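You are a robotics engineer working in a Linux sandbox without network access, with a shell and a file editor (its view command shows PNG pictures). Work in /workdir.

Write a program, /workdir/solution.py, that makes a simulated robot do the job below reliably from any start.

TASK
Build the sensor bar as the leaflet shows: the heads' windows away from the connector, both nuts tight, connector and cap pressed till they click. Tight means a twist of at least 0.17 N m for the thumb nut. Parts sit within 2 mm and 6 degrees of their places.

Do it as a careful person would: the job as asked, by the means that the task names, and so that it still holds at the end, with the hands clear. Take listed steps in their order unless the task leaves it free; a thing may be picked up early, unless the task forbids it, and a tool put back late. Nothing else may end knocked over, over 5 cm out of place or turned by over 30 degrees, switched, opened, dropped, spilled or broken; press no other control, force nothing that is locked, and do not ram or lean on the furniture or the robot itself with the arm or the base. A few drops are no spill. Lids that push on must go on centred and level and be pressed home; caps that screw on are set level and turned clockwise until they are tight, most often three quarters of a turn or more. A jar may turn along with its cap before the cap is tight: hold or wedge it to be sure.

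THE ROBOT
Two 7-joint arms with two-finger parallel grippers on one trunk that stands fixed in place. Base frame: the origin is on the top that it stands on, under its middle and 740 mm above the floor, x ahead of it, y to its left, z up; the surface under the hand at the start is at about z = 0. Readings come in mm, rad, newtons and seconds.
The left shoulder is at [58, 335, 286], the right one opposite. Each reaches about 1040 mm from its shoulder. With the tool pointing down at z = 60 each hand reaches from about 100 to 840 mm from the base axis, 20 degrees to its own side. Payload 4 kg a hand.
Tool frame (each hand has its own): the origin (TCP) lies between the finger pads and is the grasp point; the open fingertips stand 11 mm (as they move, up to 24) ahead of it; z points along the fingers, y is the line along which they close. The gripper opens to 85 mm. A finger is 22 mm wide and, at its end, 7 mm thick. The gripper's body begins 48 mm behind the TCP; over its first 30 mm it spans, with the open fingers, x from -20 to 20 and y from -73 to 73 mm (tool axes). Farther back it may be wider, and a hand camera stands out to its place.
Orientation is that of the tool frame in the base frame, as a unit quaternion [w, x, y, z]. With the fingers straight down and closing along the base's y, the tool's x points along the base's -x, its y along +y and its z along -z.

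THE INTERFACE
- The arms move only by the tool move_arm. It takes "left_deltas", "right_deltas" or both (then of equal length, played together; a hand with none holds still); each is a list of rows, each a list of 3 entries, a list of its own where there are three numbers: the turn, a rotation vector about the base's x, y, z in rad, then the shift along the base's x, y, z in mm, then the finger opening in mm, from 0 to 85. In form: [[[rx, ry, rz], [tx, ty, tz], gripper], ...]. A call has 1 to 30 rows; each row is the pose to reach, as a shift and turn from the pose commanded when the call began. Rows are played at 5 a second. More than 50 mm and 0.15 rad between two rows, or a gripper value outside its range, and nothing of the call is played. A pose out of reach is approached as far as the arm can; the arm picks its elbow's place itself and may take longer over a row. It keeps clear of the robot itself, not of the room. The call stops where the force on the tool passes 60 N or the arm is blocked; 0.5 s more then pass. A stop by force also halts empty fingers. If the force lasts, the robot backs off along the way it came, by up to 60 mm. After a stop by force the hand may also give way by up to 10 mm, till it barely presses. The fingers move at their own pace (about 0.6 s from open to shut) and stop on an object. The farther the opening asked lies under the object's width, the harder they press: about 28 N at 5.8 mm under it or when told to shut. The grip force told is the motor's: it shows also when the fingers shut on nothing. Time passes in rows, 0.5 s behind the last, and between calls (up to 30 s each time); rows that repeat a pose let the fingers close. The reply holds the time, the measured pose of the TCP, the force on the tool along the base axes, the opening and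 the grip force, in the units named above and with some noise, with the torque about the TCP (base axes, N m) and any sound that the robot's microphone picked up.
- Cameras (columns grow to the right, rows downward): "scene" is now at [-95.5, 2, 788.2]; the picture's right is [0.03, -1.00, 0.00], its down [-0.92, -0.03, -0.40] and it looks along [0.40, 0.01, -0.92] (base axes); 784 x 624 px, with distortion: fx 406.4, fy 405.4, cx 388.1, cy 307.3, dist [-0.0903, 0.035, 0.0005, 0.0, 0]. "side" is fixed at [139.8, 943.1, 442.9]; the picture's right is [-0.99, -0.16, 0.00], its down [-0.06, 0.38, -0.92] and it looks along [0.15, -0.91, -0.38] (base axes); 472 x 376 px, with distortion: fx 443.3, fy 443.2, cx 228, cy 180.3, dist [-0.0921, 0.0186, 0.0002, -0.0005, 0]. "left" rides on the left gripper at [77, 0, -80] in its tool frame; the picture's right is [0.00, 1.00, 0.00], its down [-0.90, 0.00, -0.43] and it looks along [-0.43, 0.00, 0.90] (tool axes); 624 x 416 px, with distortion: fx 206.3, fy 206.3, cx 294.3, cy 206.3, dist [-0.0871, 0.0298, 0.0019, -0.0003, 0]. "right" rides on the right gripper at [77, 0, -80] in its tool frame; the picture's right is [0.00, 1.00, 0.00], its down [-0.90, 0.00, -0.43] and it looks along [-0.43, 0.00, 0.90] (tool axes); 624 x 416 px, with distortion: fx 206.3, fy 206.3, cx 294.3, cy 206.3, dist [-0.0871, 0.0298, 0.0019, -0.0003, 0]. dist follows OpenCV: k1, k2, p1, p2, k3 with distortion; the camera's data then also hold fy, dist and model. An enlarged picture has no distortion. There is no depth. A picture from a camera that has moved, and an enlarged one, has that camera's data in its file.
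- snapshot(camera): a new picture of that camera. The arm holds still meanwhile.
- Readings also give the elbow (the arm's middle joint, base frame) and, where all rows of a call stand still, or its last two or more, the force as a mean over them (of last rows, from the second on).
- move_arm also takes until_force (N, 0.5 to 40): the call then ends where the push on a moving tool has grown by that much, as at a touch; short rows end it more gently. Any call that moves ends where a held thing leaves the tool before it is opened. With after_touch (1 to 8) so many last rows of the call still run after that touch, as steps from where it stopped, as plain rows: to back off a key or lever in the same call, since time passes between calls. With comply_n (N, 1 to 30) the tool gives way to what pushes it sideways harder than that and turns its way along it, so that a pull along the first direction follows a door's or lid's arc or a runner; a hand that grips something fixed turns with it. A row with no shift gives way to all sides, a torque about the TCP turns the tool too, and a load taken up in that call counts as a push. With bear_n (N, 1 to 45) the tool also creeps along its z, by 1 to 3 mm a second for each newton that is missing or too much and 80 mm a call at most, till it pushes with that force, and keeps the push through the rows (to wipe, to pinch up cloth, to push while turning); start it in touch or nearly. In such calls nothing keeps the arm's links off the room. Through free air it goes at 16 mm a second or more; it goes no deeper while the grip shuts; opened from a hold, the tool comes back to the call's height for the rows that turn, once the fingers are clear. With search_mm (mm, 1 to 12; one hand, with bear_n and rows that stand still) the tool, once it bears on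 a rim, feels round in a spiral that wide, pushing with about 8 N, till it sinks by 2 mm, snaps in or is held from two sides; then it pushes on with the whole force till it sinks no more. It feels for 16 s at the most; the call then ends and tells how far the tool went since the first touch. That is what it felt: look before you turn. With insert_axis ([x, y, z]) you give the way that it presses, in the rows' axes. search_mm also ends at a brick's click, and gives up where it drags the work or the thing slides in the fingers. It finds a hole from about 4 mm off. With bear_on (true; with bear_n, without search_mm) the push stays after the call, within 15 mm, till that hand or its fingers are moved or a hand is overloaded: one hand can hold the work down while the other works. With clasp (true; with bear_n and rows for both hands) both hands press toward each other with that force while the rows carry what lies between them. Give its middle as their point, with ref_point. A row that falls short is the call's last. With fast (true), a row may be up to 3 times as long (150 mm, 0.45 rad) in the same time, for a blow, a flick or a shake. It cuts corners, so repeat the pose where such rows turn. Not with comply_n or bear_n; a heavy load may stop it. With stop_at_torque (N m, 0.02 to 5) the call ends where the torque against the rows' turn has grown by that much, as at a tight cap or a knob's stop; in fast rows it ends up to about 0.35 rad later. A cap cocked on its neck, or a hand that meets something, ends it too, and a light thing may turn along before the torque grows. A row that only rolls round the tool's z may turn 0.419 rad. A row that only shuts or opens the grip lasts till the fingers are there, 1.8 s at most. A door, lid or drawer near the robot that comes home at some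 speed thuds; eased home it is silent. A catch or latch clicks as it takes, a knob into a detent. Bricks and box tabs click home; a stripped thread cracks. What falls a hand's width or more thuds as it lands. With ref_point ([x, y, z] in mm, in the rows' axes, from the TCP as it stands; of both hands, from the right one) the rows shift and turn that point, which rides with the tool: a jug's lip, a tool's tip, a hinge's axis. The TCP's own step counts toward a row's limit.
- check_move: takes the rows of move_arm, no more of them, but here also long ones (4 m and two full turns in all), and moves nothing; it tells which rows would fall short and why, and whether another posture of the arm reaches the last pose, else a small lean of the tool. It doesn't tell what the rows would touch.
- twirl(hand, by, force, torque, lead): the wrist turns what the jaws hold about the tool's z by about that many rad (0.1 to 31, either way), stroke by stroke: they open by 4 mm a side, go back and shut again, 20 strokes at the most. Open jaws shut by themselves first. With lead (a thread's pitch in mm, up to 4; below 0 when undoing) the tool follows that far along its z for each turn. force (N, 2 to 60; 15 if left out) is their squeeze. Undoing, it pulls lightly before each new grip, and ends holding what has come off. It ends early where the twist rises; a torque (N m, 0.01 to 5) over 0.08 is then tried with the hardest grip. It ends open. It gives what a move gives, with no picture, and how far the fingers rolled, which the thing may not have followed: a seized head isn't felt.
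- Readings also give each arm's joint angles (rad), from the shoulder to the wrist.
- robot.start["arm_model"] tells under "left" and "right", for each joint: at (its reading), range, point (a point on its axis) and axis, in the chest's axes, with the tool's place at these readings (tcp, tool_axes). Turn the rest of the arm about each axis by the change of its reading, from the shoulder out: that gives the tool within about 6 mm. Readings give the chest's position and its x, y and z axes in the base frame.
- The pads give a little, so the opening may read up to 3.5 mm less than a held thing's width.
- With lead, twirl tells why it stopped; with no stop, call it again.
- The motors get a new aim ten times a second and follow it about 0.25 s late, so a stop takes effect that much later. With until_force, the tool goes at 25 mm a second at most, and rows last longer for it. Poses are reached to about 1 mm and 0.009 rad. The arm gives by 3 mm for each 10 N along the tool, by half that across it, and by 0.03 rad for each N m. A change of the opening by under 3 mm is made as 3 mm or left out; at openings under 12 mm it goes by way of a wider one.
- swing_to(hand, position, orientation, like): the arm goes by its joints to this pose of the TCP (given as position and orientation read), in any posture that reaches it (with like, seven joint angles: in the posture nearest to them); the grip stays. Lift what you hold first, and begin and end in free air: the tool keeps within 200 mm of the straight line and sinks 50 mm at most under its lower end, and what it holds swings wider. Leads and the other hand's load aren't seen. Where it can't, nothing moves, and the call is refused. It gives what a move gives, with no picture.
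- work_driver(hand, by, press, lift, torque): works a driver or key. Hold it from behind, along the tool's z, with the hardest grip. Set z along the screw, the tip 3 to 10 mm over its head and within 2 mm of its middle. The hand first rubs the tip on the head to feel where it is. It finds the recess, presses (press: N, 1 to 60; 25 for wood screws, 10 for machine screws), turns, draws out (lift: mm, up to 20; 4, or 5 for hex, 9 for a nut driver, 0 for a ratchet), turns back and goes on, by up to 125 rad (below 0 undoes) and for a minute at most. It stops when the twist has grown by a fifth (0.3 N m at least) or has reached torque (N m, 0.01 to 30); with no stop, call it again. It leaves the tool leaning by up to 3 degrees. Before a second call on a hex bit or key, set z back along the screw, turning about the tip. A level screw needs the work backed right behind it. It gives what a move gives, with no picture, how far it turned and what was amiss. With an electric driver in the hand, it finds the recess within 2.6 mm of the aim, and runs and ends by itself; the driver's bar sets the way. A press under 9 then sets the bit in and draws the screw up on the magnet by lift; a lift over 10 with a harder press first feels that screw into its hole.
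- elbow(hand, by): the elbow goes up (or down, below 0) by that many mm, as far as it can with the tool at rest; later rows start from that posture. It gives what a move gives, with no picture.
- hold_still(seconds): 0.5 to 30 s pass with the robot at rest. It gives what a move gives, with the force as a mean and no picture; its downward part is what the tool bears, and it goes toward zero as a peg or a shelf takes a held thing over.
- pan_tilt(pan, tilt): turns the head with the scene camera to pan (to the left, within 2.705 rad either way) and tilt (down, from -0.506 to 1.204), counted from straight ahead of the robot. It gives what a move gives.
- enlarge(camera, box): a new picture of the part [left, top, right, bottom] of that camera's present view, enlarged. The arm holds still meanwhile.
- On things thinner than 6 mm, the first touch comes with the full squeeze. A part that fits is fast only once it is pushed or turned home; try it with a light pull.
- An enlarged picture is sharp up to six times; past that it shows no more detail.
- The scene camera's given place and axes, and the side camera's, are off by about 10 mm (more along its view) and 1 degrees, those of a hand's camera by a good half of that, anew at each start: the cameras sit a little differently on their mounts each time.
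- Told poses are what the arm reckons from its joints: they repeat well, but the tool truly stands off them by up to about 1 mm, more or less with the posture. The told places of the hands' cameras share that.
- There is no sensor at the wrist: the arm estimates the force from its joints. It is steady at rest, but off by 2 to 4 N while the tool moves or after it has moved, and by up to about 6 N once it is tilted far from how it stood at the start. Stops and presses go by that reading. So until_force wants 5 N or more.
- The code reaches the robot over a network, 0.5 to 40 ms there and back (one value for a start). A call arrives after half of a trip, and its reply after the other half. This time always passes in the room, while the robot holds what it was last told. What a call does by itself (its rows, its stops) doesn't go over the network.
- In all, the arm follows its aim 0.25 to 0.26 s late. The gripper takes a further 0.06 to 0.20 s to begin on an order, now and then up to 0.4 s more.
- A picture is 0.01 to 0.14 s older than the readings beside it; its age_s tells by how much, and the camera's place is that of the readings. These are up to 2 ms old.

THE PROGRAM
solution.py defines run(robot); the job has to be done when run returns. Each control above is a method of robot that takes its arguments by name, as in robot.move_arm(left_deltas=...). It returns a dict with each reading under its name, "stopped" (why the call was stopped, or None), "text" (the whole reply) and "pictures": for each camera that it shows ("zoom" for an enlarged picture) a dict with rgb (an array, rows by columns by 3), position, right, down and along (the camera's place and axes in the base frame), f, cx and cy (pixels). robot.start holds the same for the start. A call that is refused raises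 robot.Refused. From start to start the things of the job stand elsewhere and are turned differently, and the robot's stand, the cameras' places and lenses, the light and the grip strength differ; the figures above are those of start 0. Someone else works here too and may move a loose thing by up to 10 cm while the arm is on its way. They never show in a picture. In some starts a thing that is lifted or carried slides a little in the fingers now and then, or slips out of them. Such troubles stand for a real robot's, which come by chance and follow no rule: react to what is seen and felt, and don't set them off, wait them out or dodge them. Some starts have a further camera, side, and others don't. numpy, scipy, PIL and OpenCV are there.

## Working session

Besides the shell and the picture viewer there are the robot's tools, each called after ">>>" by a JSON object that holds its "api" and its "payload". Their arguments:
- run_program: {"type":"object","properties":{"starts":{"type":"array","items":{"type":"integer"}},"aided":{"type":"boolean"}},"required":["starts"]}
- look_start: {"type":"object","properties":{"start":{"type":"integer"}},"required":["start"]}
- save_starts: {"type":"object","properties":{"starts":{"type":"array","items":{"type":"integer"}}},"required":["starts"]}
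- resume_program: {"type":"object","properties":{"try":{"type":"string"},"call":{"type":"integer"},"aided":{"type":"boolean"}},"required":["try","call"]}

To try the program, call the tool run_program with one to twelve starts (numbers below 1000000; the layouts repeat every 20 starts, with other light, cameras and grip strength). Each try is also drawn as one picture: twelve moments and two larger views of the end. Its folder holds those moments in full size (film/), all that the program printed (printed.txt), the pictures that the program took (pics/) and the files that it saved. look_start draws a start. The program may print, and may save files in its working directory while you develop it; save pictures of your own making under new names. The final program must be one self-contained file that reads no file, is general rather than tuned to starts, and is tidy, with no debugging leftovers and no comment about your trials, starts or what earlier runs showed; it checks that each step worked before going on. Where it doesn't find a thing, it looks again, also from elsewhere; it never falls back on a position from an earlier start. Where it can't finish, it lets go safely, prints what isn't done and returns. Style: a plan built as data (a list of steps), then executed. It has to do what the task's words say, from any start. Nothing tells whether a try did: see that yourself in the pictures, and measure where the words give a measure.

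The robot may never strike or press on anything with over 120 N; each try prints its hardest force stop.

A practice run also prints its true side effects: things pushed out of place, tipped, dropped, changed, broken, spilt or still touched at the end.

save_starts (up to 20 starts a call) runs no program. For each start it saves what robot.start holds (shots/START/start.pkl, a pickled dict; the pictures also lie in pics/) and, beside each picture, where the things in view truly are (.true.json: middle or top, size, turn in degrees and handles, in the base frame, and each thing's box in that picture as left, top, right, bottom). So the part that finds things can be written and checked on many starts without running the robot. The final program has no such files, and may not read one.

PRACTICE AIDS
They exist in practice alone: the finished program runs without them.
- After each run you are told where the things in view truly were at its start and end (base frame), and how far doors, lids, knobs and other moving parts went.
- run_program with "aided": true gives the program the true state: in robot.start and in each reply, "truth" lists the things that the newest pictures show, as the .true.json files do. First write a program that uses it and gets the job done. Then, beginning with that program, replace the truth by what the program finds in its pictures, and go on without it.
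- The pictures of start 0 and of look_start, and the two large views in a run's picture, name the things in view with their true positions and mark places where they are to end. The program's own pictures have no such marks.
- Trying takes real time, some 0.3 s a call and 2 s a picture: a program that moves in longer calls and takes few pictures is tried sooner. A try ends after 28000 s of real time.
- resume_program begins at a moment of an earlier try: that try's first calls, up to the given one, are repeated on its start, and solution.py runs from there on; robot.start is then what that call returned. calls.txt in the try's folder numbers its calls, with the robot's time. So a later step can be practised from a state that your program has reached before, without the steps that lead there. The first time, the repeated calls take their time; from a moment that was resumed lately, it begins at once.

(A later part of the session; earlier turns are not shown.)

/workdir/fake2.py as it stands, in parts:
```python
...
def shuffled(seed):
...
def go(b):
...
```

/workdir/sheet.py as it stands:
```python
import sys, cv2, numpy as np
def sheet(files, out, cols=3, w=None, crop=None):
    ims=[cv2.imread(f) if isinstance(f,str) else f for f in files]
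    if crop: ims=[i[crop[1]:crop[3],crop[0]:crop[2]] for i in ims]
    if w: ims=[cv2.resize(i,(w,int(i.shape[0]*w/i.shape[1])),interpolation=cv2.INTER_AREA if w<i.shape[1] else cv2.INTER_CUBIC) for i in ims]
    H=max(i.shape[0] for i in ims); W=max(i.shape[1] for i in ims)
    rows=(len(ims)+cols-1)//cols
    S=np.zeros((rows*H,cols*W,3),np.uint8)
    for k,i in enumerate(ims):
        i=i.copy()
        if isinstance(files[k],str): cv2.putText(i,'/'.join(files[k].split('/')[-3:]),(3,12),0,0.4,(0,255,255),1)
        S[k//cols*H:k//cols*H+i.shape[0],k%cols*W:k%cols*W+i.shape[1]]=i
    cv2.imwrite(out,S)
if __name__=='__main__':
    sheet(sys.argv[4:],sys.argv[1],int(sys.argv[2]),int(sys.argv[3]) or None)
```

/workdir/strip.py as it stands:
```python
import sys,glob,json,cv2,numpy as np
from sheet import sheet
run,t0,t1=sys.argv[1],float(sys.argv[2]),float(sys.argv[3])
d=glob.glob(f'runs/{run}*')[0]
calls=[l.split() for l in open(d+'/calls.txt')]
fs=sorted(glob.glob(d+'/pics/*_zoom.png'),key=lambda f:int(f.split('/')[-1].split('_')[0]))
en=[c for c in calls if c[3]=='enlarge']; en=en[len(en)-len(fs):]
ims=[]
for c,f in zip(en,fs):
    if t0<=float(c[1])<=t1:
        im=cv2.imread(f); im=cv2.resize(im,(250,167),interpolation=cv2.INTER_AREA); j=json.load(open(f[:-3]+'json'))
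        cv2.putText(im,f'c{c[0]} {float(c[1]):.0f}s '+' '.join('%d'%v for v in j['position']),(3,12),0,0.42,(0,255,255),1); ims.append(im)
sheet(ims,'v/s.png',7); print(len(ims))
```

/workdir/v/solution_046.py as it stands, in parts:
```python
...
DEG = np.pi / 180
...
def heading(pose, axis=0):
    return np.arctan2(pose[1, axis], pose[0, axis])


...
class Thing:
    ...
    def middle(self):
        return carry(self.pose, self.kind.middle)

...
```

>>> {"api": "run_program", "payload": {"starts": [700,701,702,703,705,706,707,709,711,712]}}

```text
start 700: the program ran to its end; ended at 1428 s after 643 calls; force stops 0; side effects: none; picture: runs/047_start700/film.png
truly, at the start (base frame, mm): circuit board middle [286.0, 346.0, 17.0], turned -65.0 degrees; light baffle middle [516.0, 384.0, 12.0], turned -63.0 degrees; cover plate middle [212.0, 317.0, 16.0], turned -65.0 degrees; sensor head middle [195.0, -126.0, 24.0], turned -103.0 degrees; red lens middle [459.0, -377.0, 8.0], turned -130.0 degrees; sensor head middle [184.0, -174.0, 24.0], turned -103.0 degrees; green lens middle [176.0, -27.0, 8.0], turned 98.0 degrees; sensor head middle [172.0, -223.0, 24.0], turned -103.0 degrees; yellow lens middle [466.0, -155.0, 8.0], turned 59.0 degrees; sensor head middle [161.0, -272.0, 24.0], turned -103.0 degrees; purple lens middle [437.0, -4.0, 8.0], turned -10.0 degrees; thumb nut middle [209.0, 19.0, 7.0], turned -9.0 degrees; thumb nut middle [423.0, -73.0, 7.0], turned 135.0 degrees; round connector middle [110.0, -402.0, 10.0], turned 4.0 degrees; connector cap middle [367.0, -49.0, 7.0], turned 179.0 degrees; leaflet middle [611.0, -48.0, 133.0], turned -94.0 degrees
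truly, at the end (base frame, mm): circuit board middle [315.0, 50.0, 24.0], turned -90.0 degrees; light baffle middle [315.0, 65.0, 33.0], turned -90.0 degrees; cover plate middle [315.0, 65.0, 49.0], turned -90.0 degrees; sensor head middle [315.0, 115.0, 31.0], turned -90.0 degrees; red lens middle [315.0, 119.0, 48.0], turned -40.0 degrees; sensor head middle [315.0, 7.0, 31.0], turned -90.0 degrees; green lens middle [315.0, 82.0, 48.0], turned 147.0 degrees; sensor head middle [315.0, 79.0, 31.0], turned -90.0 degrees; yellow lens middle [315.0, 46.0, 48.0], turned -72.0 degrees; sensor head middle [315.0, 42.0, 31.0], turned -90.0 degrees; purple lens middle [315.0, 11.0, 48.0], turned -7.0 degrees; thumb nut middle [315.0, 147.0, 60.0], turned 96.0 degrees; thumb nut middle [315.0, -17.0, 60.0], turned 65.0 degrees; round connector middle [315.0, -45.0, 26.0], turned -128.0 degrees; connector cap middle [315.0, -45.0, 37.0], turned -92.0 degrees
The sensor bar is built.

start 701: the program ran to its end; ended at 1968 s after 882 calls; force stops 0; side effects: none; picture: runs/047_start701/film.png
truly, at the start (base frame, mm): circuit board middle [317.0, 358.0, 17.0], turned -110.0 degrees; light baffle middle [507.0, 415.0, 12.0], turned -166.0 degrees; cover plate middle [243.0, 389.0, 16.0], turned -110.0 degrees; sensor head middle [180.0, -170.0, 24.0], turned -98.0 degrees; red lens middle [397.0, -53.0, 8.0], turned -117.0 degrees; sensor head middle [173.0, -219.0, 24.0], turned -98.0 degrees; green lens middle [169.0, -77.0, 8.0], turned 89.0 degrees; sensor head middle [165.0, -269.0, 24.0], turned -98.0 degrees; yellow lens middle [469.0, -350.0, 8.0], turned -18.0 degrees; sensor head middle [158.0, -318.0, 24.0], turned -98.0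 degrees; purple lens middle [328.0, -436.0, 8.0], turned -130.0 degrees; thumb nut middle [213.0, 92.0, 7.0], turned -139.0 degrees; thumb nut middle [435.0, 57.0, 7.0], turned 10.0 degrees; round connector middle [415.0, -1.0, 10.0], turned -125.0 degrees; connector cap middle [447.0, -240.0, 7.0], turned -8.0 degrees; leaflet middle [598.0, -63.0, 133.0], turned -98.0 degrees
truly, at the end (base frame, mm): circuit board middle [315.0, 50.0, 24.0], turned -90.0 degrees; light baffle middle [315.0, 65.0, 33.0], turned 90.0 degrees; cover plate middle [243.0, 389.0, 16.0], turned -110.0 degrees; sensor head middle [315.0, 7.0, 31.0], turned -90.0 degrees; red lens middle [394.0, 45.0, 8.0], turned 103.0 degrees; sensor head middle [315.0, 79.0, 31.0], turned -90.0 degrees; green lens middle [169.0, -77.0, 8.0], turned 89.0 degrees; sensor head middle [315.0, 115.0, 31.0], turned -90.0 degrees; yellow lens middle [469.0, -350.0, 8.0], turned -18.0 degrees; sensor head middle [315.0, 43.0, 31.0], turned -90.0 degrees; purple lens middle [328.0, -436.0, 8.0], turned -130.0 degrees; thumb nut middle [213.0, 92.0, 7.0], turned -139.0 degrees; thumb nut middle [435.0, 57.0, 7.0], turned 10.0 degrees; round connector middle [315.0, -45.0, 27.0], turned 134.0 degrees; connector cap middle [447.0, -240.0, 7.0], turned -8.0 degrees
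Trouble with the connector: the connector isn't where it was.
Trouble with the red lens: the red lens has slipped out of the fingers.
Trouble with the red lens: the red lens isn't where it was.
Trouble with the red lens: the red lens isn't where it was.
Trouble with the red lens: the red lens isn't where it was.
Trouble with the red lens: the red lens isn't where it was.
Trouble with the red lens: the red lens isn't where it was.
Trouble with the red lens: the red lens isn't where it was.
Trouble with the red lens: the red lens isn't where it was.
Giving up: the red lens has failed 8 times.
Not fitted: red lens, green lens, yellow lens, purple lens, cover, nut, nut, cap.

start 702: the program ran to its end; ended at 1475 s after 662 calls; force stops 0; side effects: none; picture: runs/047_start702/film.png
truly, at the start (base frame, mm): circuit board middle [348.0, 443.0, 17.0], turned -86.0 degrees; light baffle middle [465.0, 495.0, 12.0], turned 63.0 degrees; cover plate middle [267.0, 443.0, 16.0], turned -86.0 degrees; sensor head middle [210.0, -122.0, 24.0], turned -88.0 degrees; red lens middle [468.0, -248.0, 8.0], turned -103.0 degrees; sensor head middle [212.0, -172.0, 24.0], turned -88.0 degrees; green lens middle [386.0, 78.0, 8.0], turned 66.0 degrees; sensor head middle [214.0, -222.0, 24.0], turned -88.0 degrees; yellow lens middle [193.0, -33.0, 8.0], turned 11.0 degrees; sensor head middle [216.0, -272.0, 24.0], turned -88.0 degrees; purple lens middle [448.0, -137.0, 8.0], turned -39.0 degrees; thumb nut middle [399.0, -381.0, 7.0], turned 6.0 degrees; thumb nut middle [230.0, 80.0, 7.0], turned -129.0 degrees; round connector middle [152.0, 109.0, 10.0], turned 20.0 degrees; connector cap middle [187.0, -352.0, 7.0], turned -73.0 degrees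; small parts rack middle [273.0, -194.0, 10.0], turned -88.0 degrees
truly, at the end (base frame, mm): circuit board middle [315.0, 100.0, 24.0], turned -90.0 degrees; light baffle middle [315.0, 115.0, 33.0], turned 90.0 degrees; cover plate middle [315.0, 115.0, 49.0], turned -90.0 degrees; sensor head middle [315.0, 93.0, 31.0], turned -90.0 degrees; red lens middle [315.0, 169.0, 48.0], turned 46.0 degrees; sensor head middle [315.0, 57.0, 31.0], turned -90.0 degrees; green lens middle [315.0, 133.0, 48.0], turned 131.0 degrees; sensor head middle [315.0, 165.0, 31.0], turned -90.0 degrees; yellow lens middle [315.0, 97.0, 48.0], turned -149.0 degrees; sensor head middle [315.0, 129.0, 31.0], turned -90.0 degrees; purple lens middle [315.0, 61.0, 48.0], turned -106.0 degrees; thumb nut middle [315.0, 197.0, 60.0], turned 144.0 degrees; thumb nut middle [315.0, 33.0, 60.0], turned 145.0 degrees; round connector middle [315.0, 5.0, 26.0], turned -73.0 degrees; connector cap middle [315.0, 5.0, 37.0], turned 149.0 degrees
Trouble with the baffle: the baffle isn't where it was.
The sensor bar is built.

start 703: the program ran to its end; ended at 1475 s after 629 calls; force stops 0; side effects: none; picture: runs/047_start703/film.png
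truly, at the start (base frame, mm): circuit board middle [263.0, 313.0, 17.0], turned -75.0 degrees; light baffle middle [417.0, 296.0, 12.0], turned 38.0 degrees; cover plate middle [185.0, 297.0, 16.0], turned -75.0 degrees; sensor head middle [288.0, -166.0, 24.0], turned -92.0 degrees; red lens middle [452.0, -12.0, 8.0], turned 60.0 degrees; sensor head middle [286.0, -216.0, 24.0], turned -92.0 degrees; green lens middle [197.0, -379.0, 8.0], turned 132.0 degrees; sensor head middle [285.0, -266.0, 24.0], turned -92.0 degrees; yellow lens middle [397.0, -70.0, 8.0], turned 36.0 degrees; sensor head middle [283.0, -316.0, 24.0], turned -92.0 degrees; purple lens middle [160.0, -253.0, 8.0], turned 156.0 degrees; thumb nut middle [210.0, 76.0, 7.0], turned -56.0 degrees; thumb nut middle [480.0, -286.0, 7.0], turned 131.0 degrees; round connector middle [383.0, 66.0, 10.0], turned -33.0 degrees; connector cap middle [333.0, -420.0, 7.0], turned -117.0 degrees; leaflet middle [616.0, -17.0, 133.0], turned -91.0 degrees
truly, at the end (base frame, mm): circuit board middle [315.0, 50.0, 24.0], turned -90.0 degrees; light baffle middle [315.0, 65.0, 33.0], turned -90.0 degrees; cover plate middle [315.0, 65.0, 49.0], turned -90.0 degrees; sensor head middle [315.0, 7.0, 31.0], turned -90.0 degrees; red lens middle [315.0, 119.0, 48.0], turned -79.0 degrees; sensor head middle [315.0, 79.0, 31.0], turned -90.0 degrees; green lens middle [315.0, 83.0, 48.0], turned 105.0 degrees; sensor head middle [315.0, 115.0, 31.0], turned -90.0 degrees; yellow lens middle [315.0, 47.0, 48.0], turned -9.0 degrees; sensor head middle [315.0, 43.0, 31.0], turned -90.0 degrees; purple lens middle [315.0, 11.0, 48.0], turned 92.0 degrees; thumb nut middle [315.0, 147.0, 60.0], turned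 44.0 degrees; thumb nut middle [315.0, -17.0, 60.0], turned 157.0 degrees; round connector middle [315.0, -45.0, 26.0], turned -170.0 degrees; connector cap middle [315.0, -45.0, 38.0], turned -157.0 degrees
The sensor bar is built.

start 705: the program ran to its end; ended at 1484 s after 664 calls; force stops 0; side effects: none; picture: runs/047_start705/film.png
truly, at the start (base frame, mm): circuit board middle [331.0, 335.0, 17.0], turned -77.0 degrees; light baffle middle [497.0, 318.0, 12.0], turned -78.0 degrees; cover plate middle [252.0, 321.0, 16.0], turned -77.0 degrees; sensor head middle [267.0, -229.0, 24.0], turned -87.0 degrees; red lens middle [162.0, -184.0, 8.0], turned 61.0 degrees; sensor head middle [270.0, -279.0, 24.0], turned -87.0 degrees; green lens middle [368.0, 13.0, 8.0], turned 35.0 degrees; sensor head middle [273.0, -329.0, 24.0], turned -87.0 degrees; yellow lens middle [302.0, -483.0, 8.0], turned 157.0 degrees; sensor head middle [276.0, -379.0, 24.0], turned -87.0 degrees; purple lens middle [167.0, -148.0, 8.0], turned 83.0 degrees; thumb nut middle [446.0, -146.0, 7.0], turned -86.0 degrees; thumb nut middle [459.0, -202.0, 7.0], turned 155.0 degrees; round connector middle [468.0, -287.0, 10.0], turned 115.0 degrees; connector cap middle [492.0, -324.0, 7.0], turned 99.0 degrees; leaflet middle [629.0, -38.0, 133.0], turned -94.0 degrees
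truly, at the end (base frame, mm): circuit board middle [315.0, 0.0, 24.0], turned -90.0 degrees; light baffle middle [315.0, 15.0, 33.0], turned -90.0 degrees; cover plate middle [315.0, 15.0, 49.0], turned -90.0 degrees; sensor head middle [315.0, 29.0, 31.0], turned -90.0 degrees; red lens middle [314.0, 69.0, 48.0], turned 113.0 degrees; sensor head middle [315.0, -44.0, 31.0], turned -90.0 degrees; green lens middle [315.0, 32.0, 48.0], turned -47.0 degrees; sensor head middle [314.0, 65.0, 31.0], turned -90.0 degrees; yellow lens middle [315.0, -4.0, 48.0], turned 159.0 degrees; sensor head middle [315.0, -8.0, 31.0], turned -90.0 degrees; purple lens middle [315.0, -40.0, 48.0], turned -9.0 degrees; thumb nut middle [315.0, -67.0, 60.0], turned -119.0 degrees; thumb nut middle [315.0, 97.0, 60.0], turned -17.0 degrees; round connector middle [315.0, -95.0, 26.0], turned -133.0 degrees; connector cap middle [315.0, -95.0, 37.0], turned 143.0 degrees
Trouble with the yellow lens: the yellow lens has slipped out of the fingers.
The sensor bar is built.

start 706: the program ran to its end; ended at 1460 s after 615 calls; force stops 0; side effects: none; picture: runs/047_start706/film.png
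truly, at the start (base frame, mm): circuit board middle [353.0, 322.0, 17.0], turned -84.0 degrees; light baffle middle [161.0, 200.0, 12.0], turned 77.0 degrees; cover plate middle [273.0, 318.0, 16.0], turned -84.0 degrees; sensor head middle [254.0, -202.0, 24.0], turned -87.0 degrees; red lens middle [451.0, -16.0, 8.0], turned -169.0 degrees; sensor head middle [257.0, -252.0, 24.0], turned -87.0 degrees; green lens middle [258.0, -31.0, 8.0], turned 119.0 degrees; sensor head middle [260.0, -302.0, 24.0], turned -87.0 degrees; yellow lens middle [438.0, -164.0, 8.0], turned -127.0 degrees; sensor head middle [263.0, -352.0, 24.0], turned -87.0 degrees; purple lens middle [164.0, -207.0, 8.0], turned -166.0 degrees; thumb nut middle [157.0, -71.0, 7.0], turned -71.0 degrees; thumb nut middle [240.0, -78.0, 7.0], turned -145.0 degrees; round connector middle [393.0, -36.0, 10.0], turned -55.0 degrees; connector cap middle [361.0, -419.0, 7.0], turned 121.0 degrees; leaflet middle [616.0, -26.0, 133.0], turned -78.0 degrees
truly, at the end (base frame, mm): circuit board middle [315.0, 50.0, 24.0], turned -90.0 degrees; light baffle middle [315.0, 65.0, 33.0], turned -90.0 degrees; cover plate middle [315.0, 65.0, 49.0], turned -90.0 degrees; sensor head middle [315.0, 115.0, 31.0], turned -90.0 degrees; red lens middle [316.0, 119.0, 48.0], turned -153.0 degrees; sensor head middle [315.0, 79.0, 31.0], turned -90.0 degrees; green lens middle [315.0, 83.0, 48.0], turned -164.0 degrees; sensor head middle [315.0, 7.0, 31.0], turned -91.0 degrees; yellow lens middle [315.0, 47.0, 48.0], turned 94.0 degrees; sensor head middle [315.0, 43.0, 31.0], turned -90.0 degrees; purple lens middle [315.0, 11.0, 48.0], turned 100.0 degrees; thumb nut middle [315.0, 147.0, 60.0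], turned -9.0 degrees; thumb nut middle [315.0, -17.0, 60.0], turned 82.0 degrees; round connector middle [315.0, -45.0, 26.0], turned -56.0 degrees; connector cap middle [315.0, -45.0, 37.0], turned 106.0 degrees
Trouble with the nut: the nut isn't where it was.
The sensor bar is built.

start 707: the program ran to its end; ended at 1659 s after 762 calls; force stops 0; side effects: none; picture: runs/047_start707/film.png
truly, at the start (base frame, mm): circuit board middle [241.0, 78.0, 17.0], turned -64.0 degrees; light baffle middle [434.0, 130.0, 12.0], turned -41.0 degrees; cover plate middle [167.0, 48.0, 16.0], turned -64.0 degrees; sensor head middle [247.0, -441.0, 24.0], turned -90.0 degrees; red lens middle [176.0, -424.0, 8.0], turned -127.0 degrees; sensor head middle [247.0, -491.0, 24.0], turned -90.0 degrees; green lens middle [420.0, -203.0, 8.0], turned 100.0 degrees; sensor head middle [247.0, -541.0, 24.0], turned -90.0 degrees; yellow lens middle [438.0, -455.0, 8.0], turned -112.0 degrees; sensor head middle [246.0, -591.0, 24.0], turned -90.0 degrees; purple lens middle [232.0, -726.0, 8.0], turned 21.0 degrees; thumb nut middle [170.0, -477.0, 7.0], turned -135.0 degrees; thumb nut middle [161.0, -309.0, 7.0], turned -115.0 degrees; round connector middle [523.0, -533.0, 10.0], turned -70.0 degrees; connector cap middle [466.0, -573.0, 7.0], turned 90.0 degrees; small parts rack middle [307.0, -516.0, 10.0], turned -90.0 degrees
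truly, at the end (base frame, mm): circuit board middle [315.0, -250.0, 24.0], turned -90.0 degrees; light baffle middle [315.0, -235.0, 33.0], turned -90.0 degrees; cover plate middle [315.0, -235.0, 49.0], turned -90.0 degrees; sensor head middle [315.0, -293.0, 31.0], turned -90.0 degrees; red lens middle [316.0, -181.0, 48.0], turned 44.0 degrees; sensor head middle [315.0, -185.0, 31.0], turned -90.0 degrees; green lens middle [316.0, -217.0, 48.0], turned 81.0 degrees; sensor head middle [315.0, -257.0, 31.0], turned -90.0 degrees; yellow lens middle [315.0, -253.0, 48.0], turned -36.0 degrees; sensor head middle [315.0, -221.0, 31.0], turned -90.0 degrees; purple lens middle [315.0, -289.0, 48.0], turned 155.0 degrees; thumb nut middle [315.0, -153.0, 60.0], turned -23.0 degrees; thumb nut middle [315.0, -317.0, 60.0], turned -117.0 degrees; round connector middle [315.0, -345.0, 26.0], turned -103.0 degrees; connector cap middle [315.0, -345.0, 37.0], turned 135.0 degrees
Trouble with the board: the right hand stopped short: stopped in row 7 (right hand): the force on the tool changed by as much as was asked; the commanded pose now lies on the row's line, as far along as the tool got.
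Trouble with the connector: the connector has slipped out of the fingers.
Trouble with the yellow lens: the fingers have missed the yellow lens.
The sensor bar is built.

start 709: the program ran to its end; ended at 1572 s after 657 calls; force stops 0; side effects: none; picture: runs/047_start709/film.png
truly, at the start (base frame, mm): circuit board middle [314.0, 491.0, 17.0], turned -83.0 degrees; light baffle middle [515.0, 491.0, 12.0], turned 23.0 degrees; cover plate middle [234.0, 486.0, 16.0], turned -83.0 degrees; sensor head middle [137.0, -78.0, 24.0], turned -66.0 degrees; red lens middle [460.0, -32.0, 8.0], turned -179.0 degrees; sensor head middle [157.0, -123.0, 24.0], turned -66.0 degrees; green lens middle [228.0, 116.0, 8.0], turned 135.0 degrees; sensor head middle [177.0, -169.0, 24.0], turned -66.0 degrees; yellow lens middle [207.0, 57.0, 8.0], turned 173.0 degrees; sensor head middle [197.0, -215.0, 24.0], turned -66.0 degrees; purple lens middle [174.0, 68.0, 8.0], turned 65.0 degrees; thumb nut middle [431.0, 32.0, 7.0], turned -176.0 degrees; thumb nut middle [440.0, 94.0, 7.0], turned -49.0 degrees; round connector middle [491.0, -177.0, 10.0], turned 153.0 degrees; connector cap middle [449.0, -106.0, 7.0], turned -23.0 degrees; plate rest middle [273.0, 491.0, 6.0], turned -83.0 degrees
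truly, at the end (base frame, mm): circuit board middle [315.0, 150.0, 24.0], turned -90.0 degrees; light baffle middle [315.0, 165.0, 33.0], turned -90.0 degrees; cover plate middle [315.0, 165.0, 49.0], turned -90.0 degrees; sensor head middle [315.0, 107.0, 31.0], turned -90.0 degrees; red lens middle [315.0, 219.0, 48.0], turned -175.0 degrees; sensor head middle [315.0, 143.0, 31.0], turned -90.0 degrees; green lens middle [315.0, 183.0, 48.0], turned -179.0 degrees; sensor head middle [315.0, 179.0, 31.0], turned -90.0 degrees; yellow lens middle [315.0, 147.0, 48.0], turned 58.0 degrees; sensor head middle [315.0, 215.0, 31.0], turned -90.0 degrees; purple lens middle [315.0, 111.0, 48.0], turned -27.0 degrees; thumb nut middle [315.0, 83.0, 60.0], turned 17.0 degrees; thumb nut middle [315.0, 247.0, 60.0], turned 144.0 degrees; round connector middle [315.0, 55.0, 26.0], turned -146.0 degrees; connector cap middle [315.0, 55.0, 37.0], turned -36.0 degrees
Trouble with the head: the head has slipped out of the fingers.
Trouble with the cover: the cover has slipped out of the fingers.
Trouble with the cap: the cap isn't where it was.
The sensor bar is built.

start 711: the program ran to its end; ended at 1502 s after 704 calls; force stops 0; side effects: none; picture: runs/047_start711/film.png
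truly, at the start (base frame, mm): circuit board middle [222.0, 496.0, 17.0], turned -94.0 degrees; light baffle middle [380.0, 595.0, 12.0], turned -15.0 degrees; cover plate middle [143.0, 507.0, 16.0], turned -94.0 degrees; sensor head middle [239.0, 42.0, 24.0], turned -84.0 degrees; red lens middle [173.0, 102.0, 8.0], turned -103.0 degrees; sensor head middle [244.0, -8.0, 24.0], turned -84.0 degrees; green lens middle [183.0, -191.0, 8.0], turned -177.0 degrees; sensor head middle [250.0, -58.0, 24.0], turned -84.0 degrees; yellow lens middle [416.0, -199.0, 8.0], turned 2.0 degrees; sensor head middle [255.0, -108.0, 24.0], turned -84.0 degrees; purple lens middle [190.0, 203.0, 8.0], turned 28.0 degrees; thumb nut middle [260.0, 275.0, 7.0], turned -148.0 degrees; thumb nut middle [222.0, 142.0, 7.0], turned -36.0 degrees; round connector middle [392.0, 161.0, 10.0], turned -6.0 degrees; connector cap middle [277.0, -219.0, 7.0], turned 102.0 degrees; leaflet middle [568.0, 300.0, 133.0], turned -96.0 degrees
truly, at the end (base frame, mm): circuit board middle [315.0, 250.0, 24.0], turned -90.0 degrees; light baffle middle [315.0, 265.0, 33.0], turned -90.0 degrees; cover plate middle [315.0, 265.0, 49.0], turned -90.0 degrees; sensor head middle [315.0, 207.0, 31.0], turned -90.0 degrees; red lens middle [315.0, 319.0, 48.0], turned -131.0 degrees; sensor head middle [315.0, 279.0, 31.0], turned -90.0 degrees; green lens middle [315.0, 283.0, 48.0], turned -140.0 degrees; sensor head middle [315.0, 315.0, 31.0], turned -90.0 degrees; yellow lens middle [315.0, 246.0, 48.0], turned -31.0 degrees; sensor head middle [315.0, 243.0, 31.0], turned -90.0 degrees; purple lens middle [315.0, 211.0, 48.0], turned -15.0 degrees; thumb nut middle [315.0, 347.0, 60.0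], turned -96.0 degrees; thumb nut middle [315.0, 183.0, 60.0], turned 67.0 degrees; round connector middle [315.0, 155.0, 26.0], turned 168.0 degrees; connector cap middle [315.0, 154.0, 37.0], turned -145.0 degrees; plate rest middle [183.0, 504.0, 6.0], turned -94.0 degrees
Trouble with the cap: the cap isn't where it was.
The sensor bar is built.

start 712: the program ran to its end; ended at 1548 s after 651 calls; force stops 0; side effects: none; picture: runs/047_start712/film.png
truly, at the start (base frame, mm): circuit board middle [285.0, 425.0, 17.0], turned -75.0 degrees; light baffle middle [463.0, 507.0, 12.0], turned 131.0 degrees; cover plate middle [206.0, 409.0, 16.0], turned -75.0 degrees; sensor head middle [257.0, -50.0, 24.0], turned -93.0 degrees; red lens middle [192.0, 57.0, 8.0], turned -62.0 degrees; sensor head middle [254.0, -100.0, 24.0], turned -93.0 degrees; green lens middle [195.0, -258.0, 8.0], turned -4.0 degrees; sensor head middle [252.0, -150.0, 24.0], turned -93.0 degrees; yellow lens middle [158.0, -39.0, 8.0], turned 129.0 degrees; sensor head middle [249.0, -200.0, 24.0], turned -93.0 degrees; purple lens middle [370.0, 157.0, 8.0], turned 42.0 degrees; thumb nut middle [432.0, -324.0, 7.0], turned -142.0 degrees; thumb nut middle [257.0, 102.0, 7.0], turned 153.0 degrees; round connector middle [578.0, -139.0, 10.0], turned -31.0 degrees; connector cap middle [456.0, -99.0, 7.0], turned 172.0 degrees; leaflet middle [613.0, 165.0, 133.0], turned -90.0 degrees
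truly, at the end (base frame, mm): circuit board middle [315.0, 150.0, 24.0], turned -90.0 degrees; light baffle middle [315.0, 165.0, 33.0], turned 90.0 degrees; cover plate middle [315.0, 165.0, 49.0], turned -90.0 degrees; sensor head middle [315.0, 215.0, 31.0], turned -90.0 degrees; red lens middle [315.0, 220.0, 48.0], turned 32.0 degrees; sensor head middle [315.0, 107.0, 31.0], turned -90.0 degrees; green lens middle [315.0, 184.0, 48.0], turned 82.0 degrees; sensor head middle [315.0, 143.0, 31.0], turned -90.0 degrees; yellow lens middle [315.0, 147.0, 48.0], turned -3.0 degrees; sensor head middle [315.0, 179.0, 31.0], turned -90.0 degrees; purple lens middle [315.0, 112.0, 48.0], turned 118.0 degrees; thumb nut middle [315.0, 83.0, 60.0], turned 144.0 degrees; thumb nut middle [315.0, 247.0, 60.0], turned 31.0 degrees; round connector middle [315.0, 55.0, 26.0], turned -56.0 degrees; connector cap middle [315.0, 55.0, 38.0], turned -139.0 degrees
The sensor bar is built.
```

```bash
cd /workdir; cat /tmp/fa /tmp/fb | grep -v "^[0-9]* OK [0-9]*s [0-9]* bar -*[0-9]* $" | cut -c1-330; cat /tmp/fa /tmp/fb | wc -l; python3 strip.py 047_start701 790 1130
```

```text
31 TIMEOUT
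41
62
```

View /workdir/v/s.png

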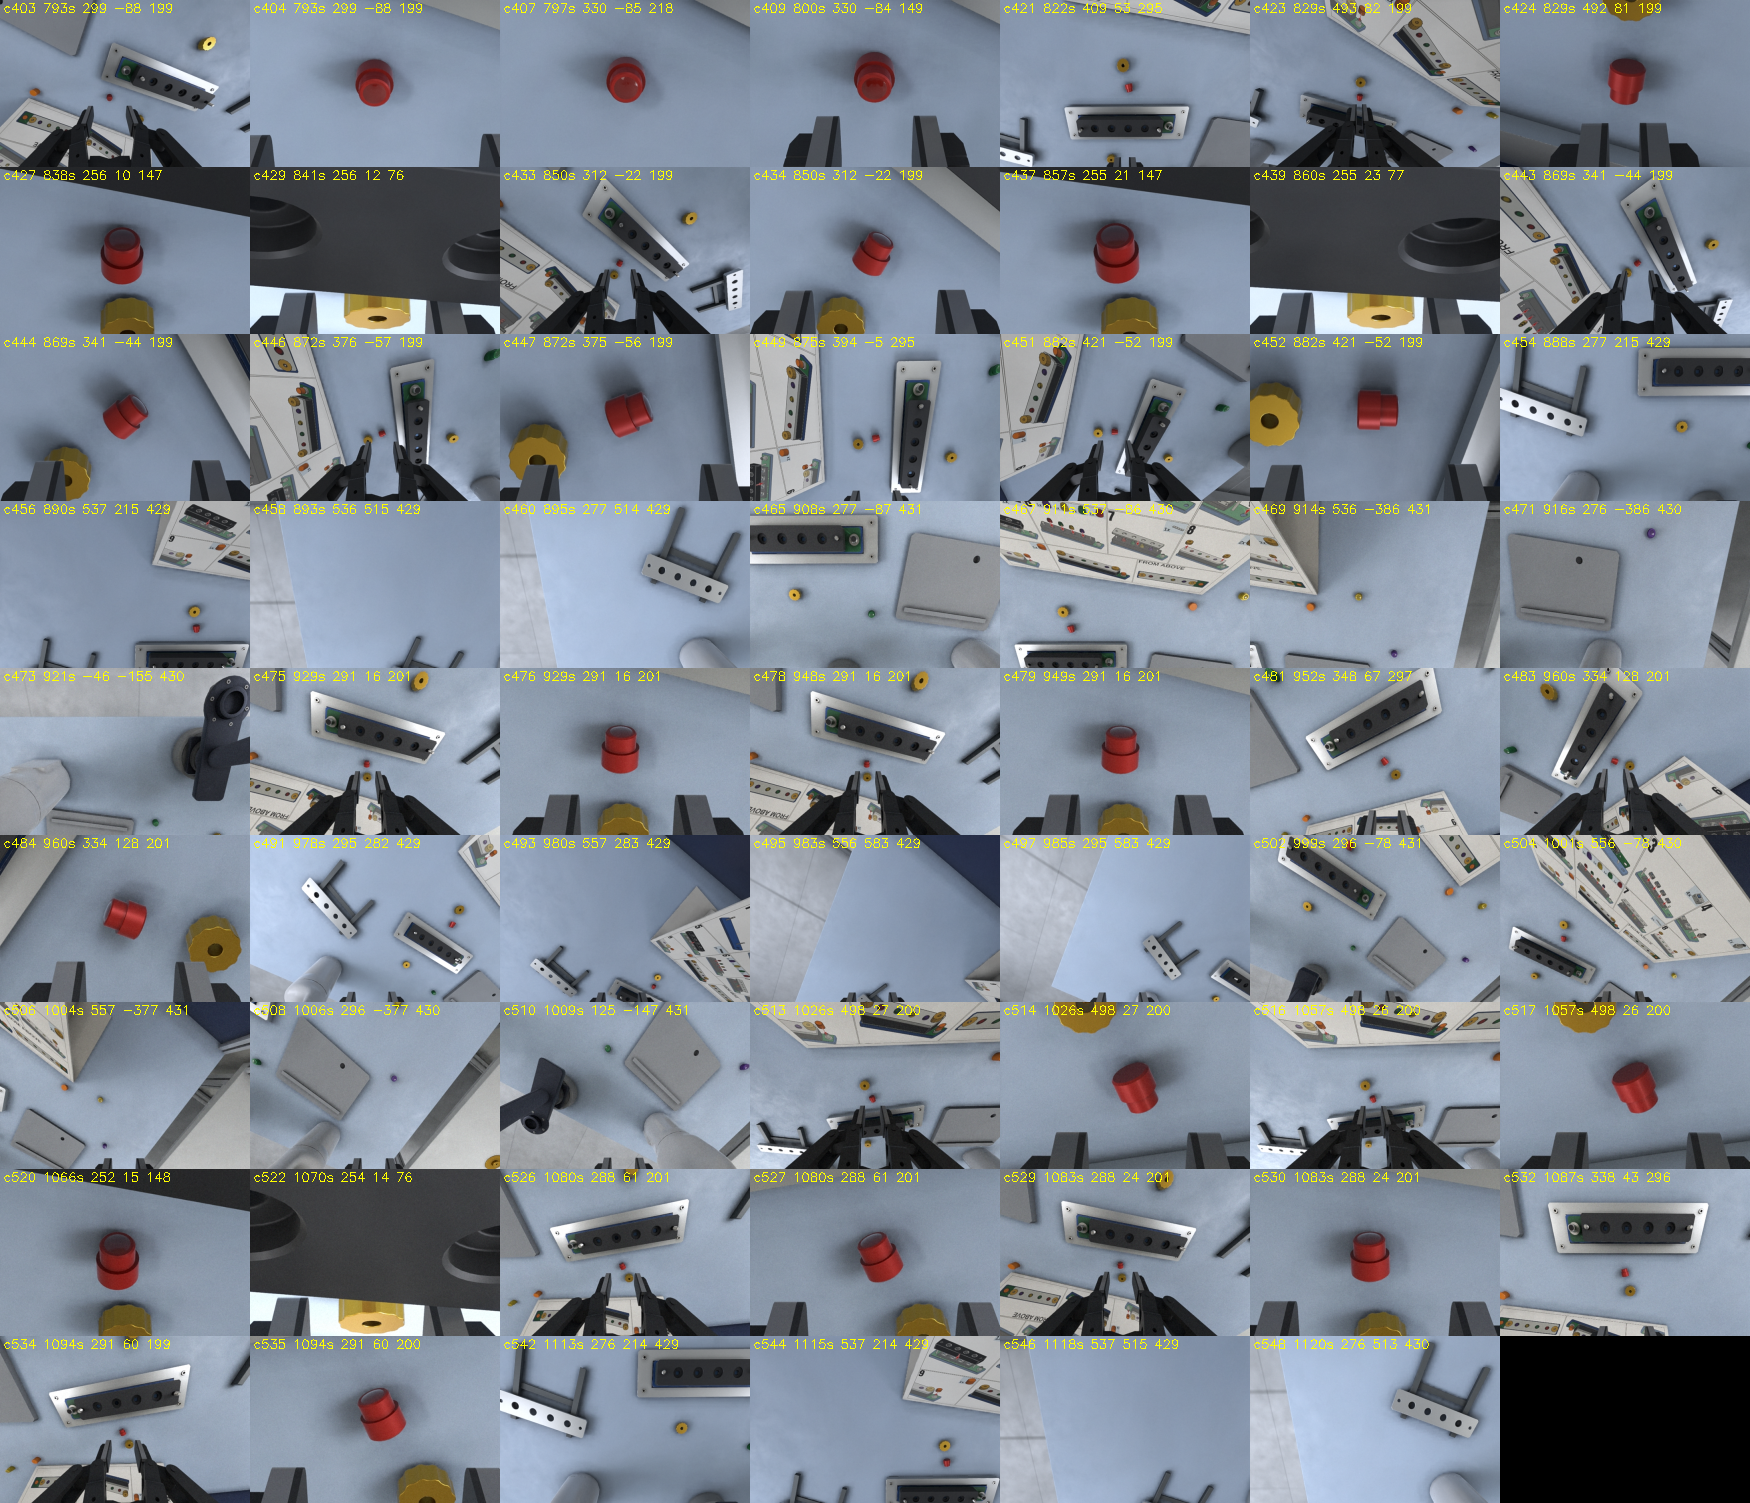

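```bash
cd /workdir; awk '$1>60 && $1<100' runs/047_start707/calls.txt | awk '{printf "%s %s %s; ",$1,$2,substr($4,1,4)}'; cat drv.py; cat > solution.py <<'E'
def run(robot):
    print(robot.start["text"][:900])
E
```

```text
61 206.0 enla; 62 209.6 move; 63 209.6 enla; 64 211.4 move; 65 213.3 move; 66 214.4 move; 67 218.9 move; 68 220.3 swin; 69 220.3 enla; 70 220.6 enla; 71 225.5 move; 72 235.3 swin; 73 235.4 enla; 74 239.0 move; 75 239.0 enla; 76 240.8 move; 77 242.8 move; 78 243.9 move; 79 245.1 move; 80 246.2 move; 81 247.4 swin; 82 248.8 swin; 83 250.0 swin; 84 251.3 swin; 85 251.3 enla; 86 251.4 enla; 87 254.9 move; 88 255.0 enla; 89 255.1 enla; 90 256.2 move; 91 257.6 move; 92 260.3 move; 93 279.9 move; 94 280.8 move; 95 282.5 move; 96 284.1 move; 97 285.2 move; 98 285.2 enla; 99 285.3 enla; import sys
state=sys.argv[1] if len(sys.argv)>1 and sys.argv[1]!='-' else None
import os; state=state and os.path.abspath(state)
last=int(sys.argv[2]) if len(sys.argv)>2 else 99
import shutil,time,os
tag=time.strftime('%d%H%M%S'); d=f'/workdir/snap/{tag}'; os.makedirs(d)
for f in('core.py','harness.py','dbg.py'): shutil.copy('/workdir/'+f,d)
open('/workdir/solution.py','w').write(f'''import sys; sys.path[:0]=[{d!r},'/workdir']
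import harness
def run(robot):
    {os.environ.get('DEV','pass')}
    harness.main(robot,{state!r},{last})
''')
if state:
    import pickle,core; print('call',pickle.load(open(state,'rb'))[2])
```

>>> {"api": "resume_program", "payload": {"try": "047_start707", "call": 65}}

```text
start 707: the program ran to its end; ended at 213 s after 0 calls; force stops 0; side effects: sb board is still touched; picture: runs/048_start707/film.png
truly, at the start (base frame, mm): circuit board middle [241.0, 78.0, 17.0], turned -64.0 degrees; light baffle middle [434.0, 130.0, 12.0], turned -41.0 degrees; cover plate middle [167.0, 48.0, 16.0], turned -64.0 degrees; sensor head middle [247.0, -441.0, 24.0], turned -90.0 degrees; red lens middle [176.0, -424.0, 8.0], turned -127.0 degrees; sensor head middle [247.0, -491.0, 24.0], turned -90.0 degrees; green lens middle [420.0, -203.0, 8.0], turned 100.0 degrees; sensor head middle [247.0, -541.0, 24.0], turned -90.0 degrees; yellow lens middle [438.0, -455.0, 8.0], turned -112.0 degrees; sensor head middle [246.0, -591.0, 24.0], turned -90.0 degrees; purple lens middle [232.0, -726.0, 8.0], turned 21.0 degrees; thumb nut middle [170.0, -477.0, 7.0], turned -135.0 degrees; thumb nut middle [161.0, -309.0, 7.0], turned -115.0 degrees; round connector middle [523.0, -533.0, 10.0], turned -70.0 degrees; connector cap middle [466.0, -573.0, 7.0], turned 90.0 degrees; small parts rack middle [307.0, -516.0, 10.0], turned -90.0 degrees
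truly, at the end (base frame, mm): circuit board middle [241.0, 78.0, 17.0], turned -64.0 degrees; light baffle middle [434.0, 130.0, 12.0], turned -41.0 degrees; cover plate middle [167.0, 48.0, 16.0], turned -64.0 degrees; sensor head middle [247.0, -441.0, 24.0], turned -90.0 degrees; red lens middle [176.0, -424.0, 8.0], turned -127.0 degrees; sensor head middle [247.0, -491.0, 24.0], turned -90.0 degrees; green lens middle [420.0, -203.0, 8.0], turned 100.0 degrees; sensor head middle [247.0, -541.0, 24.0], turned -90.0 degrees; yellow lens middle [438.0, -455.0, 8.0], turned -112.0 degrees; sensor head middle [246.0, -591.0, 24.0], turned -90.0 degrees; purple lens middle [232.0, -726.0, 8.0], turned 21.0 degrees; thumb nut middle [170.0, -477.0, 7.0], turned -135.0 degrees; thumb nut middle [161.0, -309.0, 7.0], turned -115.0 degrees; round connector middle [523.0, -533.0, 10.0], turned -70.0 degrees; connector cap middle [466.0, -573.0, 7.0], turned 90.0 degrees; plate rest middle [203.0, 65.0, 6.0], turned -64.0 degrees
clock: 213.3
left_position: [-88.6, 704.9, 233.4]
left_orientation: [-0.001, 0.715, 0.699, -0.001]
left_force: [0.9, 0.7, 2.3]
left_moment: [-0.39, 0.03, -0.08]
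left_opening: 85.1
left_grasp_force: 0.1
left_joint angles: [-1.909, 0.297, 0.051, 1.754, -0.012, 1.089, 0.415]
left_elbow: [13.9, 445.1, 688.0]
right_position: [230.8, 95.6, 36.9]
right_orientation: [0.0, 0.849, -0.529, 0.002]
right_force: [1.0, -0.5, 1.0]
right_moment: [-0.1, 0.06, 0.25]
right_opening: 36.3
right_grasp_force: 0.0
right_joint angles: [1.204, 0.717, 0.024, 1.806, -0.021, 0.62, -2.283]
right_elbow: [164.1, -73.0, 603.1]
right joints allow a turn about the tool's z of: [1.571, -6.283]
chest position: [0.0, -0.1, 285.9]
chest axes: [[1.0, 0.0, 0.0], [0.0, 1.0, 0.0], [0.0, 0.0, 1.0]]
head pan, tilt: [-0.002, 1.159]
stopped in row 7 (right hand): the force on the tool changed by as much as was asked; the commanded pos
```

```bash
cd /workdir; export OMP_NUM_THREADS=1 OPENBLAS_NUM_THREADS=1; cp v/solution_046.py solution.py; cat /tmp/fa /tmp/fb | awk '{print $1,$2,$3}' | tr '\n' ';'; pkill -f "seq" ; pkill -f fake2.py; cat > t62.py <<'E'
from fake2 import *
import faulthandler; faulthandler.dump_traceback_later(200,exit=True)
b=shuffled(int(sys.argv[1])); print(b.bar[:3,3]); 
for t in b.things: print(t.name,t.middle.round(),round(heading(t.pose,2*(not t.upright))/DEG),end='; ')
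class L(list):
    def append(s,x): print(x,'%.0f'%(time.time()-T),end=' | ',flush=True)
b.notes=L(); T=time.time(); go(b)
E
python3 t62.py 31 2>&1 | cut -c1-1500
```

```text
7 OK 148s;8 OK 617s;9 OK 161s;10 OK 268s;11 OK 231s;12 OK 80s;13 OK 82s;14 OK 74s;15 OK 30s;16 OK 48s;17 OK 51s;18 OK 64s;19 OK 30s;40 OK 57s;41 OK 36s;42 OK 33s;43 OK 163s;44 OK 356s;45 OK 46s;46 OK 28s;47 OK 112s;48 OK 41s;31 TIMEOUT ;32 OK 155s;33 OK 275s;34 OK 99s;35 OK 74s;36 OK 106s;37 OK 81s;38 OK 213s;39 OK 84s;71 OK 40s;72 OK 96s;73 OK 36s;74 OK 59s;75 OK 40s;76 OK 61s;77 OK 45s;78 OK 55s;79 OK 34s;80 OK 57s;81 OK 76s;82 OK 46s;83 OK 42s;84 OK 28s;fake: unreachable right;fake: unreachable right;85 OK 21s;86 OK 53s;[314.99 265.23   0.  ]
baffle [392. 678.  12.] -15; board [222. 496.  17.] -94; cover [143. 507.  16.] -94; tray [307. -26.  10.] -84; head [239.  42.  24.] -84; head [245.  -8.  24.] -84; head [250. -58.  24.] -84; head [ 255. -107.   24.] -84; red lens [178. 142.   8.] -10; green lens [ 168. -225.    8.] -116; yellow lens [190. -87.   8.] -71; purple lens [441. 274.   8.] 6; nut [ 322. -222.    7.] 69; nut [169.  10.   7.] 46; cap [169. 307.   7.] -150; connector [ 488. -117.   10.] -29; boar:l0 0 | head:l0 1 | head:l0 2 | head:l0 2 | head:l0 3 | conn:r0 4 | conn:r55 10 | conn:r0 12 | baff:l0 13 | red :r0 25 | red :l0 148 | gree:l0 149 | yell:l0 150 | purp:l0 152 | purp:l55 158 | purp:l0 161 | cove:l15 162 | cove:l0 164 | nut:l0 165 | HIGH91 166 | nut:l0 166 | cap:r15 176 | Timeout (0:03:20)!
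Thread 0x00007f7a1b51b780 (most recent call first):
  File "/workdir/core.py", line 58 in rotation
  File "/workdir/core.py", line 730 in chain
  File "/workdir/core.py", line 738 in solve
  File "/workdir/core.py", line 758 in postures
  File "/workdir/core.py", line 1500 in passages
  File "/workdir/core.py", line 1531 in feasible
  File "/workdir/core.py", line 1634 in set_aside
  File "/workdir/core.py", line 1760 in fetch
  File "/workdir/core.py", line 1765 in do
  File "/workdir/fake2.py", line 31 in go
  File "/workdir/t62.py", line 7 in <module>
```

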